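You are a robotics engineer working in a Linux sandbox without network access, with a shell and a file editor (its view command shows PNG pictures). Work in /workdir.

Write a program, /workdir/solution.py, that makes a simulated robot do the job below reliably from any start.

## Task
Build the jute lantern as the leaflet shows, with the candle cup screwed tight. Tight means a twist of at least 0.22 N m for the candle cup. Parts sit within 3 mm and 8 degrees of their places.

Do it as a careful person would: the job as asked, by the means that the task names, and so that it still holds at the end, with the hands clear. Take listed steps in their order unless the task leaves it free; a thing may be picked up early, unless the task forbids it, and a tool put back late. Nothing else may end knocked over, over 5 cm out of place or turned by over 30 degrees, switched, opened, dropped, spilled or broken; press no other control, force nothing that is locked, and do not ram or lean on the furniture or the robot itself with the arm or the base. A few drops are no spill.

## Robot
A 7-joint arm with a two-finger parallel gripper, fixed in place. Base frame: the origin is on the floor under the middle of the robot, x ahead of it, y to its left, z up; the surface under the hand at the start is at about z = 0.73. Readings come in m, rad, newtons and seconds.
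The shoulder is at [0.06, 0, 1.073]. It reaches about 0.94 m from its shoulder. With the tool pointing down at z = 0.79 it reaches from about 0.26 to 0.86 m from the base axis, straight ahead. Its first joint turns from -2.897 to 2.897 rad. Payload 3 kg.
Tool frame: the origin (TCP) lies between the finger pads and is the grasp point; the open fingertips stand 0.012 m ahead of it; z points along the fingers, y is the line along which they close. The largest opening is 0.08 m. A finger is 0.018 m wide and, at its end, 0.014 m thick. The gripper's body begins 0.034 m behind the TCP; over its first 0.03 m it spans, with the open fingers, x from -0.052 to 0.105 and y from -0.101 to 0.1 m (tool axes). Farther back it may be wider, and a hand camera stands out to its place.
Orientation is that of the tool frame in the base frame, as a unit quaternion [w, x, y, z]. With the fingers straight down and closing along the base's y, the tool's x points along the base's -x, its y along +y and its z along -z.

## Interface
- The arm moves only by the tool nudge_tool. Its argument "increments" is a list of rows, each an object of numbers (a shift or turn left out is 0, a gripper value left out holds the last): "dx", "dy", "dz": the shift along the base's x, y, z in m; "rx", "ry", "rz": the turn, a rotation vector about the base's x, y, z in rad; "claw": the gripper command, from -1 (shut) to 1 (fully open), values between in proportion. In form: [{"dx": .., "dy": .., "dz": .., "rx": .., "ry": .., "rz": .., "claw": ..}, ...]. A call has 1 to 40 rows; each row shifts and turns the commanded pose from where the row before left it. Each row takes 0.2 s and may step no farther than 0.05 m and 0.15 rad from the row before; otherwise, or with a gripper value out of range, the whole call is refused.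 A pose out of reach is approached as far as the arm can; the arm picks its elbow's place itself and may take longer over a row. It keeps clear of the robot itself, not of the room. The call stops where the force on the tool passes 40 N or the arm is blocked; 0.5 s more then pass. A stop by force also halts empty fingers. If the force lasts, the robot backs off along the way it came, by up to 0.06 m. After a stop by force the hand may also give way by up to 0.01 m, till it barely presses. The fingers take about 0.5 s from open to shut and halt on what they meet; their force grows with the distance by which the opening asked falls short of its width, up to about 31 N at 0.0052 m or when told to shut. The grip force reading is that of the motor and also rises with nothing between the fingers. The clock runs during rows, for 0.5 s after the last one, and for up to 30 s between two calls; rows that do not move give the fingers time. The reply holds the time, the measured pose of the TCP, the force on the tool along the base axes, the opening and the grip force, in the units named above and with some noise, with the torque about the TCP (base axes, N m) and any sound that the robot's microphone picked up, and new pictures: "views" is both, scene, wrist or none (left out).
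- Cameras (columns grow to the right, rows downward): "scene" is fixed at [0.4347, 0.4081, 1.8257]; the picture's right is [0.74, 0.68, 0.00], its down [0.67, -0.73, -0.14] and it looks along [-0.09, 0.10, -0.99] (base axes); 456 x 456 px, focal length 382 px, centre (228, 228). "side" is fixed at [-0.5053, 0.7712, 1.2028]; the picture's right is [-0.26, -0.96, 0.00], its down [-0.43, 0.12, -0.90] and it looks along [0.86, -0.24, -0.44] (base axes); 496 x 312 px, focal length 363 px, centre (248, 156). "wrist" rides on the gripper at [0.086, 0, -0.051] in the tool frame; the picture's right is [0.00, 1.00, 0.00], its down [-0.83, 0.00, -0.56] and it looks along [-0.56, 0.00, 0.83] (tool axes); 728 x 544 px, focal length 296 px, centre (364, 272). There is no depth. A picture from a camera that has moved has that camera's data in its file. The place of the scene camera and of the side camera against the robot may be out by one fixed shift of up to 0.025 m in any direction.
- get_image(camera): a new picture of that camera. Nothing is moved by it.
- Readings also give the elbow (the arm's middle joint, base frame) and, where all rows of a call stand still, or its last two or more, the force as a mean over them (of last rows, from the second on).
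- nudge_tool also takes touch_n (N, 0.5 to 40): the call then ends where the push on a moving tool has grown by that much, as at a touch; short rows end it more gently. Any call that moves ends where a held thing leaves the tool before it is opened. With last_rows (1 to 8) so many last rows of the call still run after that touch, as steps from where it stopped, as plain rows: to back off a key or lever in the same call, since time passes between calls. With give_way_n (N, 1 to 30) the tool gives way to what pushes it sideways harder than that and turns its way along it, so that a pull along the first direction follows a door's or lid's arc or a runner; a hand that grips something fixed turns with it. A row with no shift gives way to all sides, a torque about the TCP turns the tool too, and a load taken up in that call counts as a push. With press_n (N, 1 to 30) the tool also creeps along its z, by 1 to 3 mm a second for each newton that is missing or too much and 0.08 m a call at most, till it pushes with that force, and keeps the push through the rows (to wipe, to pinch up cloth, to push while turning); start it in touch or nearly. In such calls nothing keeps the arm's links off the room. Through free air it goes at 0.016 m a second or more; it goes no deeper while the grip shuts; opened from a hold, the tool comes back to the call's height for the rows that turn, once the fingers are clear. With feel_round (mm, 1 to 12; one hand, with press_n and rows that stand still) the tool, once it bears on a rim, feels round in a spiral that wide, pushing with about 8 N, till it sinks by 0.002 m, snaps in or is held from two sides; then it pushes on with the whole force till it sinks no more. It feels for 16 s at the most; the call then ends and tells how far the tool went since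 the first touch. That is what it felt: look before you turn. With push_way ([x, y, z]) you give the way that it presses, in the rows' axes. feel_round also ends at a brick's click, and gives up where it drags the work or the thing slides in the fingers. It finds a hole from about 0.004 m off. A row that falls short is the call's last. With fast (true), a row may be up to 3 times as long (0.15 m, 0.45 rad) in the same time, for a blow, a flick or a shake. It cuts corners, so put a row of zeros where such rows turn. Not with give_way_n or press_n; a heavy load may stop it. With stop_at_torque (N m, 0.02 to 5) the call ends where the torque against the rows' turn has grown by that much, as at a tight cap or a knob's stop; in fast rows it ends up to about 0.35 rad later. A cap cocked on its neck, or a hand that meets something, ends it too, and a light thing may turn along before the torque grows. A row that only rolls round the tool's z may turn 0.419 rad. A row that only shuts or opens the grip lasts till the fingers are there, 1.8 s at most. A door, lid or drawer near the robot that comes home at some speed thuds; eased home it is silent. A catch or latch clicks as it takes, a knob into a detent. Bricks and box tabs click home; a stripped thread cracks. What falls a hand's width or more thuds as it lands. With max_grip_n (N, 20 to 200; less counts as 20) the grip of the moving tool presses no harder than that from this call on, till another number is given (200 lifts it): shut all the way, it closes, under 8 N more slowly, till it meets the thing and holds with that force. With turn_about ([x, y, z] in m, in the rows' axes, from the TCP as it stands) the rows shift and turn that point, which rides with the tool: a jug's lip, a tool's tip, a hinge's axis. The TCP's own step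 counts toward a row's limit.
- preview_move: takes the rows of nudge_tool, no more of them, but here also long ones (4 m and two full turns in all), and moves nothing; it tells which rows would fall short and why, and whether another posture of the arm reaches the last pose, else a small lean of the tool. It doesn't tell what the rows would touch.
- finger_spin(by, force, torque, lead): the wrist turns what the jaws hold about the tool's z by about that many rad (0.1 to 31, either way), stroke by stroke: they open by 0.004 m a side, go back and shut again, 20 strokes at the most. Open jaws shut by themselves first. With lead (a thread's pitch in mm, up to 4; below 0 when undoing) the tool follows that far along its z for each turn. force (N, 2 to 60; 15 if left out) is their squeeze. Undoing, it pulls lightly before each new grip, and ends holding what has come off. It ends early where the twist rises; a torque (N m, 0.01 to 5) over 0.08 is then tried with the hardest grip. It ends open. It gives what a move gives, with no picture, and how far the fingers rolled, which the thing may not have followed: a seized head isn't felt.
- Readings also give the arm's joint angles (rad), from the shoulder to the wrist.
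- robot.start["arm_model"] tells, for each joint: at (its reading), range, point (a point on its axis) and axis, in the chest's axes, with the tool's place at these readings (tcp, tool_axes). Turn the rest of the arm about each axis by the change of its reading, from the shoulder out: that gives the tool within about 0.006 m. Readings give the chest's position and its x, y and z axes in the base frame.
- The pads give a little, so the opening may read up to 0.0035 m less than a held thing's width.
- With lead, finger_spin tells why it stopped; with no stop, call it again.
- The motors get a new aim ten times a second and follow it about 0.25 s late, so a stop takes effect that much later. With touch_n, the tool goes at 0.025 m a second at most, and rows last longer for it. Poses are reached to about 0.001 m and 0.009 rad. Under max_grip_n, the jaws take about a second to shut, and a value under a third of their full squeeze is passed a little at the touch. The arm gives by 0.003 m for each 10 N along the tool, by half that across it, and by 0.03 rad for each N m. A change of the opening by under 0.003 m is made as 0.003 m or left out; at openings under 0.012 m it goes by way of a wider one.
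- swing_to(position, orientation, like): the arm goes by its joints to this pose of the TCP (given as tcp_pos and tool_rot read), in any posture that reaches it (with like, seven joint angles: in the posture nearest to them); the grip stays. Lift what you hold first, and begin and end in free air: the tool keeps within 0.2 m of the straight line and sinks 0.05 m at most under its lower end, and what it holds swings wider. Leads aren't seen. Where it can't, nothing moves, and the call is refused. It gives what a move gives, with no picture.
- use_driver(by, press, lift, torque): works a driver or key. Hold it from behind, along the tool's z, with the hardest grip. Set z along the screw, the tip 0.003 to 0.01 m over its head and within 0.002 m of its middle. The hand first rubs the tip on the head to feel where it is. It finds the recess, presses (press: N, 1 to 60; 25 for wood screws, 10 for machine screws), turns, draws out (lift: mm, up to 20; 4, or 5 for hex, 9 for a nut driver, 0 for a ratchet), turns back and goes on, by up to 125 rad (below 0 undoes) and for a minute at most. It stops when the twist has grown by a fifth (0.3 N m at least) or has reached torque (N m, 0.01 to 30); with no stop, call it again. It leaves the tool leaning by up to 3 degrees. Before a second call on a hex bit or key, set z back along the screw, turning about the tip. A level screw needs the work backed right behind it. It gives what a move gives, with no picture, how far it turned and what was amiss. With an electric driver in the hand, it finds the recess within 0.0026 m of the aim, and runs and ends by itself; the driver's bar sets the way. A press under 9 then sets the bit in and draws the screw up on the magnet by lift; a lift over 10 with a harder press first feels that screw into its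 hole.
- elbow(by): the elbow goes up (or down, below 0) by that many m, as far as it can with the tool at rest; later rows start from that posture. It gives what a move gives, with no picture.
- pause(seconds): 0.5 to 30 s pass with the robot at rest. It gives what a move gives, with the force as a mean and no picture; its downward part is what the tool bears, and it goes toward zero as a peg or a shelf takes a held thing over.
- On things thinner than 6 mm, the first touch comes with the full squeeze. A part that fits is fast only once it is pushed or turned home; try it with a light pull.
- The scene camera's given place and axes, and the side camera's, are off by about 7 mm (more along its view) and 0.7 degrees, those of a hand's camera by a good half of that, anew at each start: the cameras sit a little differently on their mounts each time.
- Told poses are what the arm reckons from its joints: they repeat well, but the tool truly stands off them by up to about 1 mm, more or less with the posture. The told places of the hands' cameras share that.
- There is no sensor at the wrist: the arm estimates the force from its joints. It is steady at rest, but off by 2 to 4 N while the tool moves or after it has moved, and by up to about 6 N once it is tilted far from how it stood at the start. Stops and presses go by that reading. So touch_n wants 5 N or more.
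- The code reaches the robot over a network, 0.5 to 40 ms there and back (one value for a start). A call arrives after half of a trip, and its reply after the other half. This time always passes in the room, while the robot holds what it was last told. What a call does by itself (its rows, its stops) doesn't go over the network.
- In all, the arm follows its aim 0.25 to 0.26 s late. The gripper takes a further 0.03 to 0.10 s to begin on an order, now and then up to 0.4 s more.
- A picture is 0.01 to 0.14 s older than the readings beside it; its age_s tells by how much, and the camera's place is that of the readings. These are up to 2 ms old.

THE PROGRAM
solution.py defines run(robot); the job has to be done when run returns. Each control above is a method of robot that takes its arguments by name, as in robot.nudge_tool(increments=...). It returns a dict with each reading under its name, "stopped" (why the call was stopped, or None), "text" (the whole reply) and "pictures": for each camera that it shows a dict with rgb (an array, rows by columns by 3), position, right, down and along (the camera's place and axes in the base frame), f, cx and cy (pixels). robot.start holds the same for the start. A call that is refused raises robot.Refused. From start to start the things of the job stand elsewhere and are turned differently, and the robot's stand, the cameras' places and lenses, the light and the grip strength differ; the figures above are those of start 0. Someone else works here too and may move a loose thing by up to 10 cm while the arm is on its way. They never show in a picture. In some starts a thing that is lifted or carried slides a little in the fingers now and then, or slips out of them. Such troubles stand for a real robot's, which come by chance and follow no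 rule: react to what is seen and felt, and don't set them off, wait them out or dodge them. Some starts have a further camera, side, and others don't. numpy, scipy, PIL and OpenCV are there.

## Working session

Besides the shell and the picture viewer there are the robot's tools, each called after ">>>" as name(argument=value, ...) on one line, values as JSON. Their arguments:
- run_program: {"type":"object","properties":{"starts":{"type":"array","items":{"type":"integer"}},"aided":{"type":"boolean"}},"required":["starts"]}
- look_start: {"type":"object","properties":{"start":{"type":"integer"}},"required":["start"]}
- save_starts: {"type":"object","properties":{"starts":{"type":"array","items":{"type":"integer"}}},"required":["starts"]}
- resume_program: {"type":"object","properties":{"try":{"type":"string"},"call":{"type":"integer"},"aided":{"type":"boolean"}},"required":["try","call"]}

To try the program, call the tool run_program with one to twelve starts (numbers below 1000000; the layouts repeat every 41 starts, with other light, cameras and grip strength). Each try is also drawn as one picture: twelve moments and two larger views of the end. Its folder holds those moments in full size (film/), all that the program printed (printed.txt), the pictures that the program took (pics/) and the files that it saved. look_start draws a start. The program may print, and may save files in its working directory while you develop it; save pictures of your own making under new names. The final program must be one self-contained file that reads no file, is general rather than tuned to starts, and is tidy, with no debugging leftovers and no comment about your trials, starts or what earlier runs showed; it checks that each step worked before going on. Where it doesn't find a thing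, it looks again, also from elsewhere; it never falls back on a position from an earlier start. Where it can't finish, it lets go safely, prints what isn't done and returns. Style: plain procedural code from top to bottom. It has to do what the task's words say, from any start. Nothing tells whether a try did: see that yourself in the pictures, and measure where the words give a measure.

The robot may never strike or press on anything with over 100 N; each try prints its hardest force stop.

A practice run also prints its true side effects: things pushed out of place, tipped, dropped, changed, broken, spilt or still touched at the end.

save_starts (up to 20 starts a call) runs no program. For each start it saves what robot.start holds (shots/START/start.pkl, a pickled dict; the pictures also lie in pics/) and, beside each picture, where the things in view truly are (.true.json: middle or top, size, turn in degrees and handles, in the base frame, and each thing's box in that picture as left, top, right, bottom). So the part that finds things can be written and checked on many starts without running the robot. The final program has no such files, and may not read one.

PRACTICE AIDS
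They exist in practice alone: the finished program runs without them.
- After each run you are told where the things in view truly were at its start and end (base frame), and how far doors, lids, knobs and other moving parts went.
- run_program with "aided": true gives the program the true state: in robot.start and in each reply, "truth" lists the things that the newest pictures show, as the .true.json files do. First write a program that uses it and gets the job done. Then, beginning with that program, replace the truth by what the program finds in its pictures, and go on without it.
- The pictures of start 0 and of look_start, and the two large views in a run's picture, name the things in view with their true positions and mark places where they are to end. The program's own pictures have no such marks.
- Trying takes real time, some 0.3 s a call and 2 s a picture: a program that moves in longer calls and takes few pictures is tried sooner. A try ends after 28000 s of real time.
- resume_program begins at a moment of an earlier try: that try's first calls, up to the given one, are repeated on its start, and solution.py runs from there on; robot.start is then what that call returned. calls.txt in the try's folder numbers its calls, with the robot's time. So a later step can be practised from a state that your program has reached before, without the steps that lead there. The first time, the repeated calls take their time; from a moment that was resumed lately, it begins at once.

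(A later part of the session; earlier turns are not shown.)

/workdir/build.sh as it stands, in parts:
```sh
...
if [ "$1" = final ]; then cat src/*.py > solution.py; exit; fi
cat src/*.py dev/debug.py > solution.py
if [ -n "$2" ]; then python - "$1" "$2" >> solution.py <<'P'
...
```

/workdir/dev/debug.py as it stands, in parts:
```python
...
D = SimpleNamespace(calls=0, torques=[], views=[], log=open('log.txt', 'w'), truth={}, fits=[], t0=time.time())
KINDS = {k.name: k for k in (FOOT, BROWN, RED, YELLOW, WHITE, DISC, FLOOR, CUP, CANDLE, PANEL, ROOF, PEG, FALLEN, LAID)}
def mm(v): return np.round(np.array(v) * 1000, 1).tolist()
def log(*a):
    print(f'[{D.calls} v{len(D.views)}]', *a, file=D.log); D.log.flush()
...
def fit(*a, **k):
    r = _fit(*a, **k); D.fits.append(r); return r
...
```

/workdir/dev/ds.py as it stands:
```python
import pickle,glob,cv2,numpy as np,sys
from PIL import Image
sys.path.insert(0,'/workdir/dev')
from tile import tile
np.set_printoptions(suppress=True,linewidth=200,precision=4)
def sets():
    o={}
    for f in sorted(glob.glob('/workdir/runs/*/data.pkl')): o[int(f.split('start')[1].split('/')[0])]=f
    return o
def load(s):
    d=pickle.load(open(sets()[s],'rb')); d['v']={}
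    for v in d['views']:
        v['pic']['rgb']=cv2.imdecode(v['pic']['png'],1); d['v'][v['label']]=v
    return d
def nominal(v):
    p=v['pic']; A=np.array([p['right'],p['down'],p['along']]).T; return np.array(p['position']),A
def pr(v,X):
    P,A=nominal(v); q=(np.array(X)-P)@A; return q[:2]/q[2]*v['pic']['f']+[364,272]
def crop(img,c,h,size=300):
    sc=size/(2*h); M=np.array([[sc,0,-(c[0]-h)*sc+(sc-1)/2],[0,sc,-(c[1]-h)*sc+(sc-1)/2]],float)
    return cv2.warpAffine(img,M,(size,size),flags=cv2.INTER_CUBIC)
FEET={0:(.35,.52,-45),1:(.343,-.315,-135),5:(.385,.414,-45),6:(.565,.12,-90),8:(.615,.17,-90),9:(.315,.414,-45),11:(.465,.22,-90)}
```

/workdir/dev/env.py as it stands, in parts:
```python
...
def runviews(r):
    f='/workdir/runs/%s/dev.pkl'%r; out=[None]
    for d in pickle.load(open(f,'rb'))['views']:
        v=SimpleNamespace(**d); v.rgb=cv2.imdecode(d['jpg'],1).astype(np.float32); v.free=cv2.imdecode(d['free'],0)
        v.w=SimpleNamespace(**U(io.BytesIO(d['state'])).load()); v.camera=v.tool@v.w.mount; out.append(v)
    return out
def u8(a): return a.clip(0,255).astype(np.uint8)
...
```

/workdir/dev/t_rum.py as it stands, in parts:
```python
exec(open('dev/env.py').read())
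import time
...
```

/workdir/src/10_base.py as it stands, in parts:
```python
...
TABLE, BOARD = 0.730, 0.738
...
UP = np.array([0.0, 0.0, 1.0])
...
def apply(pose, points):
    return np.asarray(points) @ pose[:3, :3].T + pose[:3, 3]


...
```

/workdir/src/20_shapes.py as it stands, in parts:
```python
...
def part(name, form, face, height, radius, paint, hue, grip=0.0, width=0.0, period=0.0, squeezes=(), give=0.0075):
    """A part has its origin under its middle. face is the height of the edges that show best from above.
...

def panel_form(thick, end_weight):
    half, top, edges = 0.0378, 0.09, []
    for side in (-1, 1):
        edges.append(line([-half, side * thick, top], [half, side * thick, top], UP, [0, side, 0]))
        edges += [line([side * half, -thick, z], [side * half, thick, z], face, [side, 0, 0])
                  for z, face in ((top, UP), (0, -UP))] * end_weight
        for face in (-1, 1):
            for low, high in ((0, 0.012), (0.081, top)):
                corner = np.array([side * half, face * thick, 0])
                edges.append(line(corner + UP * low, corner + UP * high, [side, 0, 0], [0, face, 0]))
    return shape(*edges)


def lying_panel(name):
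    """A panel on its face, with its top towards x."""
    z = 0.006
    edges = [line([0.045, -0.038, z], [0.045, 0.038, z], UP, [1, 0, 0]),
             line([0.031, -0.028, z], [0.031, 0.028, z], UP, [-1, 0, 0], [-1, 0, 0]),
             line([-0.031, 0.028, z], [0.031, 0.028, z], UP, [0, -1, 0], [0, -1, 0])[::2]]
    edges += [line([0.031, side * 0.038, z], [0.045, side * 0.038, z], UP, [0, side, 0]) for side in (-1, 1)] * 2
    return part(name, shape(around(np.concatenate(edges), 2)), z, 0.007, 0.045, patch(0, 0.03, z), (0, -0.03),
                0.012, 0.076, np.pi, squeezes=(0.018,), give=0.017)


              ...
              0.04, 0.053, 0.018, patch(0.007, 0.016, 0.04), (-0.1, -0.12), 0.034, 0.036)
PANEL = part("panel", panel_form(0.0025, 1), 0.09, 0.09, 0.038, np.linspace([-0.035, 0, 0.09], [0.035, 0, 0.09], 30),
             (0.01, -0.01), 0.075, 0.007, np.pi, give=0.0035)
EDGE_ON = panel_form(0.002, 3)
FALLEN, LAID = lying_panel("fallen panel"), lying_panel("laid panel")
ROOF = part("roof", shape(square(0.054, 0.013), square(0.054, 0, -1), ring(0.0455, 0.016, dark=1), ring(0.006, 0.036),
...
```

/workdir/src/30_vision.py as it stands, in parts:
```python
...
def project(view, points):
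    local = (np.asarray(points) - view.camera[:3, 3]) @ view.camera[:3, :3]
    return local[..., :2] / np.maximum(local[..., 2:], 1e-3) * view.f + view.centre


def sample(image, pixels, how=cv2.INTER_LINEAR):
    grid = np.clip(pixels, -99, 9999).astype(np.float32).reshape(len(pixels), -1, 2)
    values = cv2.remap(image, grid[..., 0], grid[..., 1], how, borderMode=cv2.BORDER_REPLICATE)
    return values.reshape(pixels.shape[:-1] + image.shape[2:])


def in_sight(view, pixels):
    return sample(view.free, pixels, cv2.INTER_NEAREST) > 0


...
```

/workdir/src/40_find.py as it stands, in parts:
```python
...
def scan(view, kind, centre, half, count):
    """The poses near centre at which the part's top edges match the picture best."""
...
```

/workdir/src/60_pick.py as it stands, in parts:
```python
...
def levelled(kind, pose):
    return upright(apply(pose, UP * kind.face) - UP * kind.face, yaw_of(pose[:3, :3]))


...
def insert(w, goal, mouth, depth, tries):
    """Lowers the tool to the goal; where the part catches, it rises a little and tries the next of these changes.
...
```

```bash
cd /workdir && grep -n "=====" runs/054_start56/log.txt | tail -4; sed -n '/===== 1[3-5]/,$p' runs/054_start56/log.txt | cut -c1-230 | head -90
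```

```text
232:[841 v202] ===== 15 panel
241:[874 v209] ===== 15 panel
278:[969 v219] ===== 15 panel
287:[1003 v226] ===== 15 panel
[513 v151] ===== 13 panel
[518 v153] examine panel e=0.57 at [715.2, -247.5, 738.5] lean 0.0 err [2.2, -0.5, 0.5] yaw 0.0 pitch 0 open 0.023 wrist 1.1 room 20.0
[524 v154] take e=0.59 bias [-0.6, 0.0, 0.2] width 5.5 f 25.4 inhand [-0.5, -0.0, 75.0] j [-0.6  0.8  0.3  1.6 -0.3  0.8 -1.7]
[530 v156] check_grip e=0.83 n=1 slide [0.2, 0.5, -0.1] twist [-0.4 -0.1  0.2] err [-0.8, -0.5, 0.4] yaw -0.3
[530 v156] locate e=0.85 top [615.1, 119.7, 885.8] moved [0.0, 0.1, -0.4] yaw 70.0 lean [ 0.03 -0.03]
[534 v156]   stop  [0.5995, 0.0794, 0.9567] [-1.4, 0.3, 1.6] 0.0055
[536 v156]   stop  [0.5995, 0.0797, 0.9573] [-1.3, 0.0, 0.5] 0.0055
[538 v156]   stop  [0.5996, 0.0786, 0.949] [-1.2, 1.7, 0.7] 0.0055
[538 v156] insert calls 6 off [-0.0, -0.9, 5.8] F [-1.2, 1.7, 0.7]
[542 v157] is_seated True panel views 1 like 1.00 e=0.61 off [0.5, -0.0, 0.1] err [-0.6, 0.3, -0.8] yaw 0.0 t=965 real=1791
[542 v157] ===== 14 panel
[547 v159] examine panel e=0.48 at [728.9, -105.5, 735.1] lean 0.0 err [6.9, 1.5, -2.9] yaw -0.4 pitch 0 open 0.015 wrist 0.9 room 2.700000047683716
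[553 v160] take e=0.69 bias [-1.2, 0.0, -1.1] width 5.5 f 25.3 inhand [-0.4, -0.2, 75.1] j [-0.4  0.7  0.3  1.7 -0.3  0.8 -1.5]
[559 v162] check_grip e=0.68 n=1 slide [1.6, 0.1, -0.8] twist [-0.   0.4 -0.1] err [0.5, 1.6, -1.9] yaw 0.6
[559 v162] locate e=0.86 top [615.1, 119.4, 886.1] moved [0.0, -0.3, 0.3] yaw 70.1 lean [ 0.   -0.02]
[563 v162]   stop  [0.575, 0.1339, 0.9552] [-0.4, 0.5, 1.8] 0.0055
[565 v162]   stop  [0.5746, 0.1352, 0.9533] [-1.3, 1.3, 0.3] 0.0055
[567 v162]   stop  [0.5746, 0.1325, 0.9561] [-0.6, 1.1, 3.1] 0.0055
[569 v162] insert calls 8 off [0.5, 1.3, 1.2] F [1.7, 3.6, 2.2]
[573 v163] is_seated True panel views 1 like 1.00 e=0.59 off [0.1, -0.4, -0.5] err [0.7, 0.1, -0.4] yaw 0.1 t=1016 real=1880
[573 v163] ===== 15 panel
[585 v167] rummage fallen panel  .
[588 v167] swing_to  None [0.6509, 0.4075, 1.0812] None [ 0.68  0.35 -0.07  1.67 -0.1   0.79 -2.81]
[599 v170] swing_to  None [0.5597, -0.1984, 1.0807] None [-0.35  0.18 -0.03  1.76  0.    1.54 -0.01]
[604 v172] rummage fallen panel 0.42@[832.1, -31.3, 743.5] lean 2 .
[604 v172] survey panel[832,-31]42 roof[588,-314]76 panel[695,-167]52
[609 v174] examine panel e=0.57 at [695.1, -168.3, 737.9] lean 0.0 err [-5.9, -13.3, 6.9] yaw -89.9 pitch 0 open 0.023 wrist 0.7 room 20.0
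[615 v175] take e=0.37 bias [-0.1, 0.0, -0.2] width 5.5 f 25.2 inhand [0.1, -0.1, 74.8] j [-0.3  0.6  0.1  1.8 -0.1  0.7 -1.4]
[621 v177] check_grip e=0.47 n=1 slide [-0.2, 0.1, -0.2] twist [ 0.1 -0.4 -0.4] err [-5.2, -13.3, 7.0] yaw -52.8
[621 v177] locate e=0.80 top [615.2, 119.3, 885.9] moved [0.1, -0.2, -0.2] yaw 70.8 lean [-0.01 -0.  ]
[625 v177]   stop  [0.6568, 0.1043, 0.9627] [-1.4, -0.5, 1.8] 0.0055
[627 v177]   stop  [0.6551, 0.105, 0.9626] [-2.0, -0.3, 2.2] 0.0055
[629 v177]   stop  [0.6564, 0.1046, 0.963] [-2.4, 0.5, 1.6] 0.0055
[631 v177]   stop  [0.6567, 0.1049, 0.9631] [-2.2, 0.2, 2.3] 0.0055
[633 v177]   stop  [0.6554, 0.1049, 0.9625] [-2.3, -0.9, 2.8] 0.0055
[635 v177]   stop  [0.6577, 0.1041, 0.9623] [-2.7, -0.8, 2.2] 0.0055
[637 v177]   stop  [0.6553, 0.1062, 0.9623] [-2.2, -0.5, 2.8] 0.0055
[639 v177]   stop  [0.6561, 0.1035, 0.962] [-2.1, -1.0, 3.0] 0.0055
[641 v177]   stop  [0.6572, 0.1058, 0.9619] [-1.7, -0.3, 3.5] 0.0055
[643 v177]   stop  [0.6554, 0.1044, 0.9614] [-1.8, 0.4, 3.8] 0.0055
[645 v177]   stop  [0.6566, 0.104, 0.9618] [-1.7, -1.3, 3.0] 0.0055
[647 v177]   stop  [0.657, 0.1056, 0.9612] [-1.6, -0.8, 2.4] 0.0055
[649 v177]   stop  [0.655, 0.1042, 0.9612] [-1.1, -0.9, 3.4] 0.0055
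[651 v177]   stop  [0.6574, 0.1047, 0.9613] [-2.0, -1.1, 3.8] 0.0055
[653 v177]   stop  [0.6557, 0.1055, 0.9608] [-1.1, -1.2, 3.2] 0.0055
[655 v177]   stop  [0.6564, 0.1039, 0.961] [-1.8, -0.5, 3.8] 0.0055
[657 v177]   stop  [0.6571, 0.1056, 0.9605] [-1.6, -1.5, 3.5] 0.0055
[659 v177]   stop  [0.6545, 0.1046, 0.9609] [-0.9, -0.8, 3.3] 0.0055
[661 v177]   stop  [0.6579, 0.1036, 0.9603] [-1.0, -1.0, 2.1] 0.0055
[663 v177]   stop  [0.6569, 0.1064, 0.9606] [-0.2, -1.2, 2.1] 0.0055
[665 v177]   stop  [0.6549, 0.1037, 0.9606] [-1.0, 0.0, 1.4] 0.0055
[667 v177]   stop  [0.6579, 0.105, 0.9605] [-1.5, 0.0, 2.6] 0.0055
[669 v177]   stop  [0.6553, 0.106, 0.9603] [-0.5, 0.1, 2.6] 0.0055
[671 v177]   stop  [0.6566, 0.1029, 0.9603] [-1.2, 0.1, 2.3] 0.0055
[673 v177]   stop  [0.6572, 0.1065, 0.9601] [-2.0, -0.4, 2.9] 0.0055
[673 v177] TROUBLE in insert the panel does not go in last fit 0.18
[678 v177]   stop  [0.6965, -0.1685, 0.8153] [-0.9, 0.7, 2.3] 0.0055
[680 v177] set_down [695.1, -168.3, 737.9] F [-0.7, 0.0, -1.9] j [-0.3  0.6  0.1  1.8 -0.   0.8 -1.4]
[685 v178] find_lantern_again [616.1, 119.9, 730.0]
[685 v178] ===== 15 panel
[697 v182] rummage fallen panel 0.44@[603.7, -322.9, 746.3] lean 0 .
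[697 v182] survey panel[604,-323]43 roof[701,-81]17 panel[471,510]19
[702 v184] examine fallen panel e=0.41 at [604.2, -323.4, 744.9] lean 0.0 err [-96.8, -169.4, -27.6] yaw -67.3 pitch 0 open 0.080 wrist 1.3 room 13.0
[704 v184]   stop  [0.6036, -0.2987, 0.7639] [-0.4, 0.3, 1.1] 0.0796
[706 v184]   stop  [0.6027, -0.2982, 0.7644] [-0.5, 0.2, 0.6] 0.0796
[708 v184]   stop  [0.605, -0.2992, 0.7641] [-0.5, -0.2, 2.0] 0.0796
[708 v184] TROUBLE in take the fingers touched something beside the fallen panel last fit 0.34
[714 v185] find_lantern_again [615.6, 119.7, 730.0]
[714 v185] ===== 15 panel
[726 v189] rummage fallen panel  .
[726 v189] survey roof[587,-315]80 panel[693,-170]63
[731 v191] examine panel e=0.50 at [689.3, -182.3, 738.8] lean 0.0 err [-11.7, -28.3, 7.8] yaw -38.1 pitch 0 open 0.023 wrist 0.7 room 20.0
[737 v192] take e=0.53 bias [0.5, 0.0, -0.3] width 5.5 f 25.3 inhand [0.3, -0.3, 74.6] j [-0.6  0.7  0.3  1.8 -0.3  0.8 -1.3]
[743 v194] check_grip e=0.61 n=1 slide [-2.3, 0.1, 2.7] twist [-0.1  1.6  0. ] err [-8.8, -28.1, 5.5] yaw 72.7
[743 v194] locate e=0.81 top [615.7, 119.3, 885.8] moved [0.1, -0.4, -0.2] yaw 72.6 lean [0.01 0.01]
[747 v194]   stop  [0.6576, 0.1042, 0.9595] [-0.2, 1.2, 3.3] 0.0055
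[749 v194]   stop  [0.6559, 0.1049, 0.9595] [-0.2, 0.7, 1.8] 0.0055
[751 v194]   stop  [0.6568, 0.1044, 0.9591] [-0.6, -0.1, 3.2] 0.0055
[753 v194]   stop  [0.6578, 0.1053, 0.959] [0.1, 1.4, 2.7] 0.0055
[755 v194]   stop  [0.6557, 0.1047, 0.9596] [-0.1, 1.0, 2.2] 0.0055
[757 v194]   stop  [0.6574, 0.104, 0.9594] [-0.5, 0.5, 2.7] 0.0055
[759 v194]   stop  [0.657, 0.1054, 0.9595] [-0.3, 0.8, 3.0] 0.0055
[761 v194]   stop  [0.6563, 0.1044, 0.9593] [0.3, 0.3, 2.7] 0.0055
[763 v194]   stop  [0.6585, 0.1051, 0.9595] [-0.3, 0.3, 1.0] 0.0055
[765 v194]   stop  [0.6551, 0.1053, 0.9595] [0.5, 0.4, 2.1] 0.0055
[767 v194]   stop  [0.6577, 0.1036, 0.9592] [-0.6, 0.8, 3.3] 0.0055
[769 v194]   stop  [0.6575, 0.1058, 0.9592] [-1.5, 0.6, 3.3] 0.0055
[771 v194]   stop  [0.6554, 0.1037, 0.9592] [-0.8, 0.2, 3.2] 0.0055
[773 v194]   stop  [0.6583, 0.1048, 0.9593] [-1.1, -0.1, 3.0] 0.0055
[775 v194]   stop  [0.6562, 0.1055, 0.9593] [-1.8, 0.4, 3.1] 0.0055
```

```bash
cd /workdir && sed -n '/===== 12/,/===== 13/p' runs/054_start56/log.txt | cut -c1-230 | head -60; ls runs/054_start56 runs/054_start56/film; for d in runs/05[46]_* runs/04[3]_* runs/03[0-3]_*; do grep -H "slipped" $d/log.txt | grep "in follow" | cut -c1-120; done
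```

```text
[443 v130] ===== 12 panel
[448 v132] examine panel e=0.69 at [660.0, -245.9, 738.4] lean 0.0 err [0.0, -0.9, 0.4] yaw 0.6 pitch 0 open 0.015 wrist 1.1 room 11.800000190734863
[454 v133] take e=0.68 bias [-0.2, -0.0, -0.4] width 5.5 f 24.9 inhand [-0.7, 0.7, 75.1] j [-0.4  0.6  0.   1.8 -0.   0.7 -1.9]
[456 v133] HEARD thud
[456 v133]   stop stopped in row 3: the held thing left the tool; the commande [0.6847, -0.1697, 1.0511] [-0.3, -0.4, 0.4] 0.0
[456 v133] TROUBLE in follow the panel slipped out of the fingers last fit 0.68
[461 v134] find_lantern_again [615.1, 119.4, 730.0]
[468 v137] is_seated False panel views 3 like 0.00 e=0.18 off [0.4, -0.7, -1.0] err [-34.2, 264.8, 133.5] yaw 72.0 t=824 real=1621
[476 v141] rummage panel  .
[476 v141] stuck_on_lantern 0 .
[476 v141] ===== 12 panel
[488 v145] rummage fallen panel  .
[488 v145] survey roof[573,-315]77 panel[663,-105]80 panel[710,-246]53 panel[727,-109]36 panel[674,-142]27
[493 v147] examine panel e=0.60 at [663.9, -106.1, 737.7] lean 0.0 err [-0.1, -1.1, -0.3] yaw 1.0 pitch 0 open 0.023 wrist 0.9 room 14.899999618530273
[499 v148] take e=0.69 bias [-0.9, 0.0, -0.4] width 5.5 f 25.0 inhand [24.9, 0.2, 74.7] j [-0.5  0.6  0.4  2.  -0.3  0.7 -1.5]
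[505 v150] check_grip e=0.75 n=1 slide [-0.6, 0.0, -0.0] twist [0.1 0.4 0.3] err [-0.9, 0.3, -0.5] yaw 0.5
[505 v150] locate e=0.86 top [615.1, 119.6, 886.2] moved [-0.1, 0.1, 0.2] yaw 69.9 lean [0.07 0.06]
[509 v150] insert calls 2 off [-0.5, 0.7, 1.7] F [-2.1, 0.5, 5.6]
[513 v151] is_seated True panel views 1 like 1.00 e=0.66 off [0.1, 0.3, -0.0] err [-0.2, -0.1, -0.3] yaw -0.1 t=919 real=1734
[513 v151] ===== 13 panel
runs/054_start56:
calls.txt
dev.pkl
film
film.png
log.txt
pics
printed.txt
solution.py

runs/054_start56/film:
00_0s.png
01_47s.png
02_118s.png
03_169s.png
04_265s.png
05_417s.png
06_712s.png
07_928s.png
08_1150s.png
09_1364s.png
10_1678s.png
11_2018s.png
runs/054_start53/log.txt:[71 v21] TROUBLE in follow the walnut disc slipped out of the fingers last fit 0.61
runs/054_start53/log.txt:[226 v60] TROUBLE in follow the walnut disc slipped out of the fingers last fit 0.58
runs/054_start56/log.txt:[207 v51] TROUBLE in follow the white drum slipped out of the fingers last fit 0.53
runs/054_start56/log.txt:[456 v133] TROUBLE in follow the panel slipped out of the fingers last fit 0.68
runs/054_start58/log.txt:[201 v51] TROUBLE in follow the walnut disc slipped out of the fingers last fit 0.71
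runs/056_start46/log.txt:[497 v134] TROUBLE in follow the panel slipped out of the fingers last fit 0.68
runs/056_start50/log.txt:[72 v21] TROUBLE in follow the walnut disc slipped out of the fingers last fit 0.71
runs/056_start50/log.txt:[173 v48] TROUBLE in follow the walnut disc slipped out of the fingers last fit 0.71
runs/056_start50/log.txt:[325 v88] TROUBLE in follow the floor slipped out of the fingers last fit 0.69
```

```bash
cd /workdir && cat > dev/t_stuck.py <<'E'
import sys; sys.path.insert(0,'dev')
from env import *
V=runviews('056_start46')
ims=[]
for i in (139,140,141,142):
    v=V[i]; w=v.w
    c=project(v,apply(w.foot,UP*0.19))
    ims.append(crop(u8(v.rgb),c,130,400))
V2=runviews('054_start56')
for i in (142,143,173,174):
    v=V2[i]
    c=project(v,np.array([0.70,-0.155,0.78]))
    ims.append(crop(u8(v.rgb),c,130 if i<170 else 200,400))
im=np.vstack([np.hstack(ims[:4]),np.hstack(ims[4:])])
cv2.imwrite('dev_a.png',im[...,::-1])
print([t for t in V2[173].truth if 'panel' in t['name']][:4])
E
python dev/t_stuck.py | cut -c1-1500
```

```text
[{'name': 'wound shade panel', 'centre': [0.629, 0.16, 0.917], 'size': [0.076, 0.007, 0.09], 'yaw': 161.0, 'tilt': 0, 'foot_top_z': [0.872, 0.962]}, {'name': 'wound shade panel', 'centre': [0.574, 0.134, 0.917], 'size': [0.076, 0.007, 0.09], 'yaw': -110.0, 'tilt': 0, 'foot_top_z': [0.872, 0.962]}, {'name': 'wound shade panel', 'centre': [0.701, -0.155, 0.776], 'size': [0.076, 0.007, 0.09], 'yaw': 159.0, 'tilt': 90, 'foot_top_z': [0.738, 0.814]}, {'name': 'wound shade panel', 'centre': [0.601, 0.079, 0.917], 'size': [0.076, 0.007, 0.09], 'yaw': 161.0, 'tilt': 0, 'foot_top_z': [0.872, 0.962]}]
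```

View /workdir/dev_a.png

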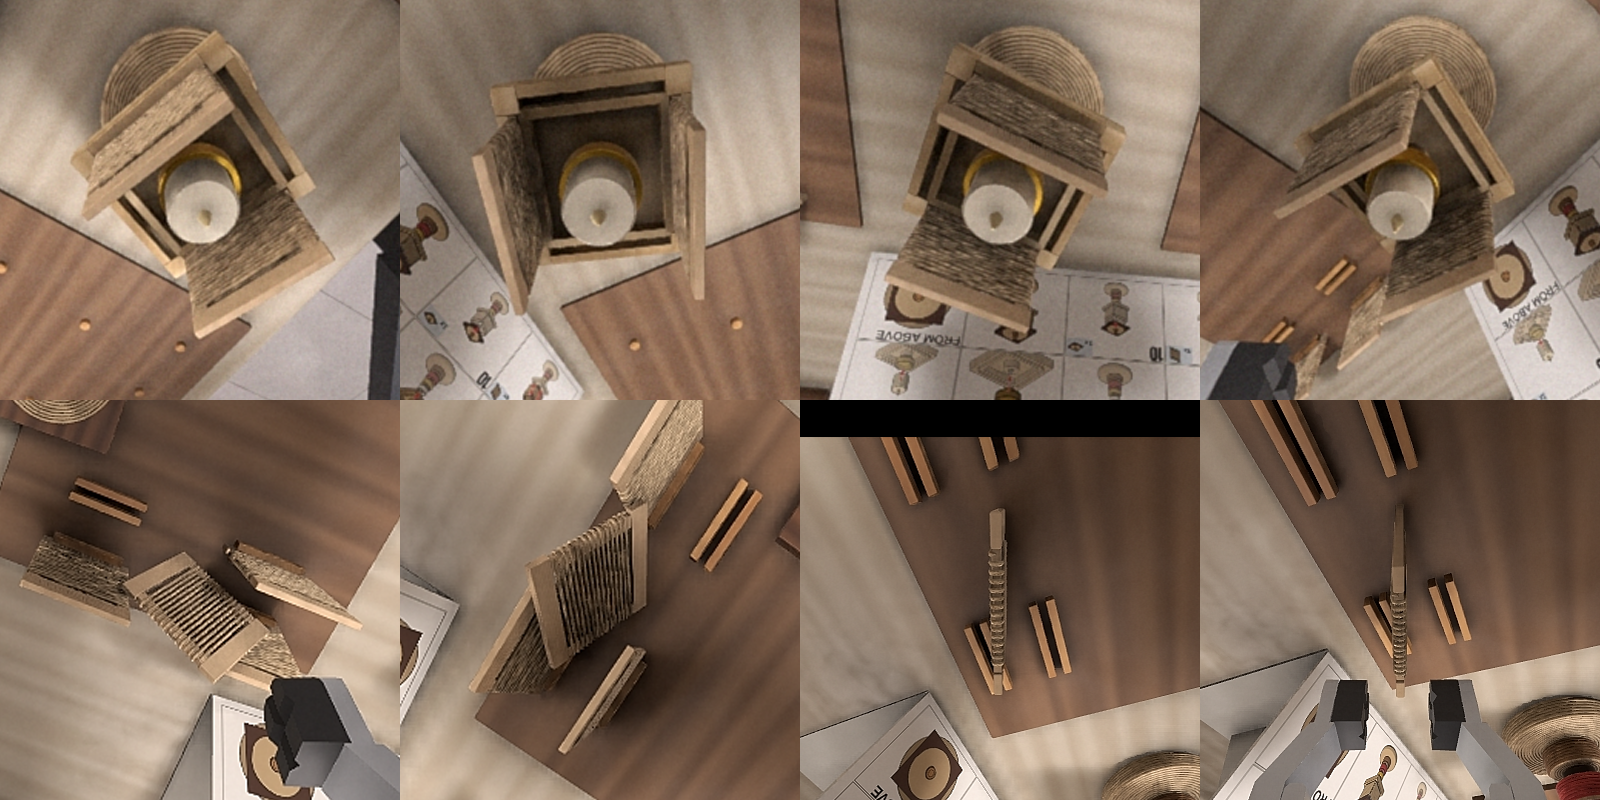

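```bash
cd /workdir && rm -rf src_old5 && cp -r src src_old5 && python - <<'E'
import re
p='src/20_shapes.py'; s=open(p).read()
s=s.replace('''def panel_form(thick, end_weight):
    half, top, edges = 0.0378, 0.09, []
''','''def panel_form(half, top, thick=0.0025, end_weight=1):
    edges = []
''').replace("((0, 0.012), (0.081, top))","((0, 0.012), (top - 0.009, top))")
s=s.replace('''def lying_panel(name):''','''def standing_panel(name, half, top):
    """A panel on one of its edges, which runs along x."""
    return part(name, panel_form(half, top), top, top, half, np.linspace([0.003 - half, 0, top], [half - 0.003, 0, top], 30),
                (0.01, -0.01), top - 0.015, 0.007, np.pi, give=0.0035)


def lying_panel(name):''')
s=s.replace('''PANEL = part("panel", panel_form(0.0025, 1), 0.09, 0.09, 0.038, np.linspace([-0.035, 0, 0.09], [0.035, 0, 0.09], 30),
             (0.01, -0.01), 0.075, 0.007, np.pi, give=0.0035)
EDGE_ON = panel_form(0.002, 3)
''','''PANEL, SIDEWAYS = standing_panel("panel", 0.0378, 0.09), standing_panel("panel on its side", 0.045, 0.076)
EDGE_ON = panel_form(0.0378, 0.09, 0.002, 3)
''')
open(p,'w').write(s)
for p in('dev/env.py','dev/debug.py'):
    s=open(p).read().replace("PEG, FALLEN, LAID)}","PEG, FALLEN, LAID, SIDEWAYS)}"); open(p,'w').write(s)
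E
cat > dev/t_side.py <<'E'
import sys; sys.path.insert(0,'dev')
from env import *
import glob
for r in sorted(glob.glob('runs/05[46]_*')):
    r=r.split('/')[-1]; V=runviews(r); out=[]
    for i in range(1,len(V)-1):
        a,b=V[i],V[i+1]
        if a.by=='examine' and b.by=='examine' and 10<=len(a.w.built)<14:
            w=b.w
            it=[x for x in w.loose if x.score==0]
            if not it or it[-1].kind is not PANEL: continue
            it=it[-1]
            slack=[0.003,0.003,0.003,0.05,0.05,0.05]; sp=(6,4,3,2,1.5,1,1)
            p,e=max((fit([a,b],PANEL.form,g,slack,sp) for g in (levelled(PANEL,it.pose),it.pose)),key=lambda x:x[1])
            G=scan(a,SIDEWAYS,p[:3,3],0.03,3)
            q,f=max((fit([a,b],SIDEWAYS.form,g,slack,sp) for g in G),key=lambda x:x[1])
            out.append('v%d %.2f/%.2f(z%+.0f)'%(i,e,f,1000*(q[2,3]-BOARD)))
    print(r,' '.join(out))
E
python dev/t_side.py
```

```text
054_start42 v111 0.70/0.52(z-0) v117 0.67/0.63(z+3) v123 0.65/0.47(z+2) v129 0.64/0.55(z+2)
054_start44 v123 0.67/0.59(z+4) v129 0.59/0.43(z+2) v135 0.60/0.52(z+4) v141 0.51/0.35(z+1)
054_start49 
054_start53 v138 0.44/0.43(z+3) v144 0.51/0.42(z+2) v150 0.47/0.44(z+3) v156 0.46/0.39(z+1)
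054_start56 v131 0.69/0.64(z+5) v146 0.60/0.50(z+2) v152 0.57/0.42(z+3) v158 0.48/0.51(z-3) v173 0.57/0.34(z-1) v190 0.50/0.33(z-2) v214 0.51/0.65(z-0)
054_start58 v134 0.55/0.38(z+4) v140 0.61/0.37(z+3) v146 0.63/0.38(z+3) v152 0.58/0.45(z+3)
056_start43 v115 0.47/0.26(z+2) v121 0.60/0.52(z+4) v127 0.56/0.39(z+2) v133 0.42/0.38(z+1)
056_start45 v119 0.62/0.51(z+3) v125 0.64/0.42(z+1) v131 0.56/0.42(z+2) v137 0.61/0.41(z+2)
056_start46 v120 0.54/0.41(z+2) v126 0.57/0.51(z+2) v132 0.53/0.43(z+1) v143 0.30/0.33(z+141) v153 0.36/0.46(z+143) v163 0.56/0.46(z+2) v169 0.58/0.47(z+1)
056_start48 v113 0.68/0.51(z+2) v119 0.54/0.43(z+4) v125 0.54/0.52(z+2) v131 0.69/0.52(z+2)
056_start50 v153 0.68/0.55(z+1) v159 0.67/0.48(z+1) v165 0.69/0.49(z+2) v171 0.64/0.49(z+2)
056_start51 v113 0.63/0.50(z+4) v119 0.55/0.43(z+0) v125 0.52/0.40(z+2) v131 0.59/0.52(z+3)
056_start55 v111 0.58/0.47(z+5) v117 0.60/0.59(z+5) v123 0.59/0.50(z+3) v129 0.57/0.50(z+3)
056_start57 v114 0.65/0.55(z+1) v120 0.63/0.61(z+2) v126 0.60/0.51(z+1) v141 0.61/0.49(z+3)
```

```bash
cd /workdir && cat > dev/t_side.py <<'E'
import sys; sys.path.insert(0,'dev')
from env import *
import glob
def rough(view,pose):
    pts=np.array([np.linspace([-0.022,y,0.09],[0.022,y,0.09],110) for y in (-0.001,0,0.001)])
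    px=project(view,apply(pose,pts))
    light=np.log(sample(view.rgb,px).mean((0,2))+8)
    return np.std(gaussian_filter1d(light,1)-gaussian_filter1d(light,6)), in_sight(view,px).mean()
for r in sorted(glob.glob('runs/05[46]_*'))+sorted(glob.glob('runs/043_*')):
    r=r.split('/')[-1]; V=runviews(r); out=[]
    for i in range(1,len(V)-1):
        a,b=V[i],V[i+1]
        if a.by=='examine' and b.by=='examine' and 10<=len(a.w.built)<14:
            w=b.w
            it=[x for x in w.loose if x.score==0]
            if not it or it[-1].kind is not PANEL: continue
            it=it[-1]
            slack=[0.003,0.003,0.003,0.05,0.05,0.05]; sp=(6,4,3,2,1.5,1,1)
            p,e=max((fit([a,b],PANEL.form,g,slack,sp) for g in (levelled(PANEL,it.pose),it.pose)),key=lambda x:x[1])
            out.append('v%d %.0f/%.0f'%(i,1000*rough(a,p)[0],1000*rough(b,p)[0]))
    print(r,' '.join(out))
E
python dev/t_side.py
```

```text
054_start42 v111 7/9 v117 8/38 v123 6/37 v129 6/12
054_start44 v123 6/8 v129 6/9 v135 8/9 v141 8/10
054_start49 
054_start53 v138 5/6 v144 4/7 v150 4/6 v156 5/8
054_start56 v131 6/10 v146 6/6 v152 4/6 v158 4/8 v173 151/213 v190 94/179 v214 82/207
054_start58 v134 4/5 v140 4/6 v146 6/6 v152 4/6
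056_start43 v115 5/9 v121 4/5 v127 6/7 v133 4/6
056_start45 v119 6/6 v125 4/8 v131 6/7 v137 6/7
056_start46 v120 7/9 v126 8/11 v132 7/8 v143 88/104 v153 204/193 v163 9/10 v169 7/10
056_start48 v113 5/7 v119 7/9 v125 6/8 v131 5/8
056_start50 v153 5/8 v159 5/7 v165 5/6 v171 5/8
056_start51 v113 4/6 v119 5/8 v125 5/6 v131 5/6
056_start55 v111 6/6 v117 6/6 v123 8/6 v129 6/8
056_start57 v114 5/6 v120 4/6 v126 6/8 v141 5/6
043_start41 
043_start47 
043_start52 
043_start54 
043_start58 
043_start60 
```

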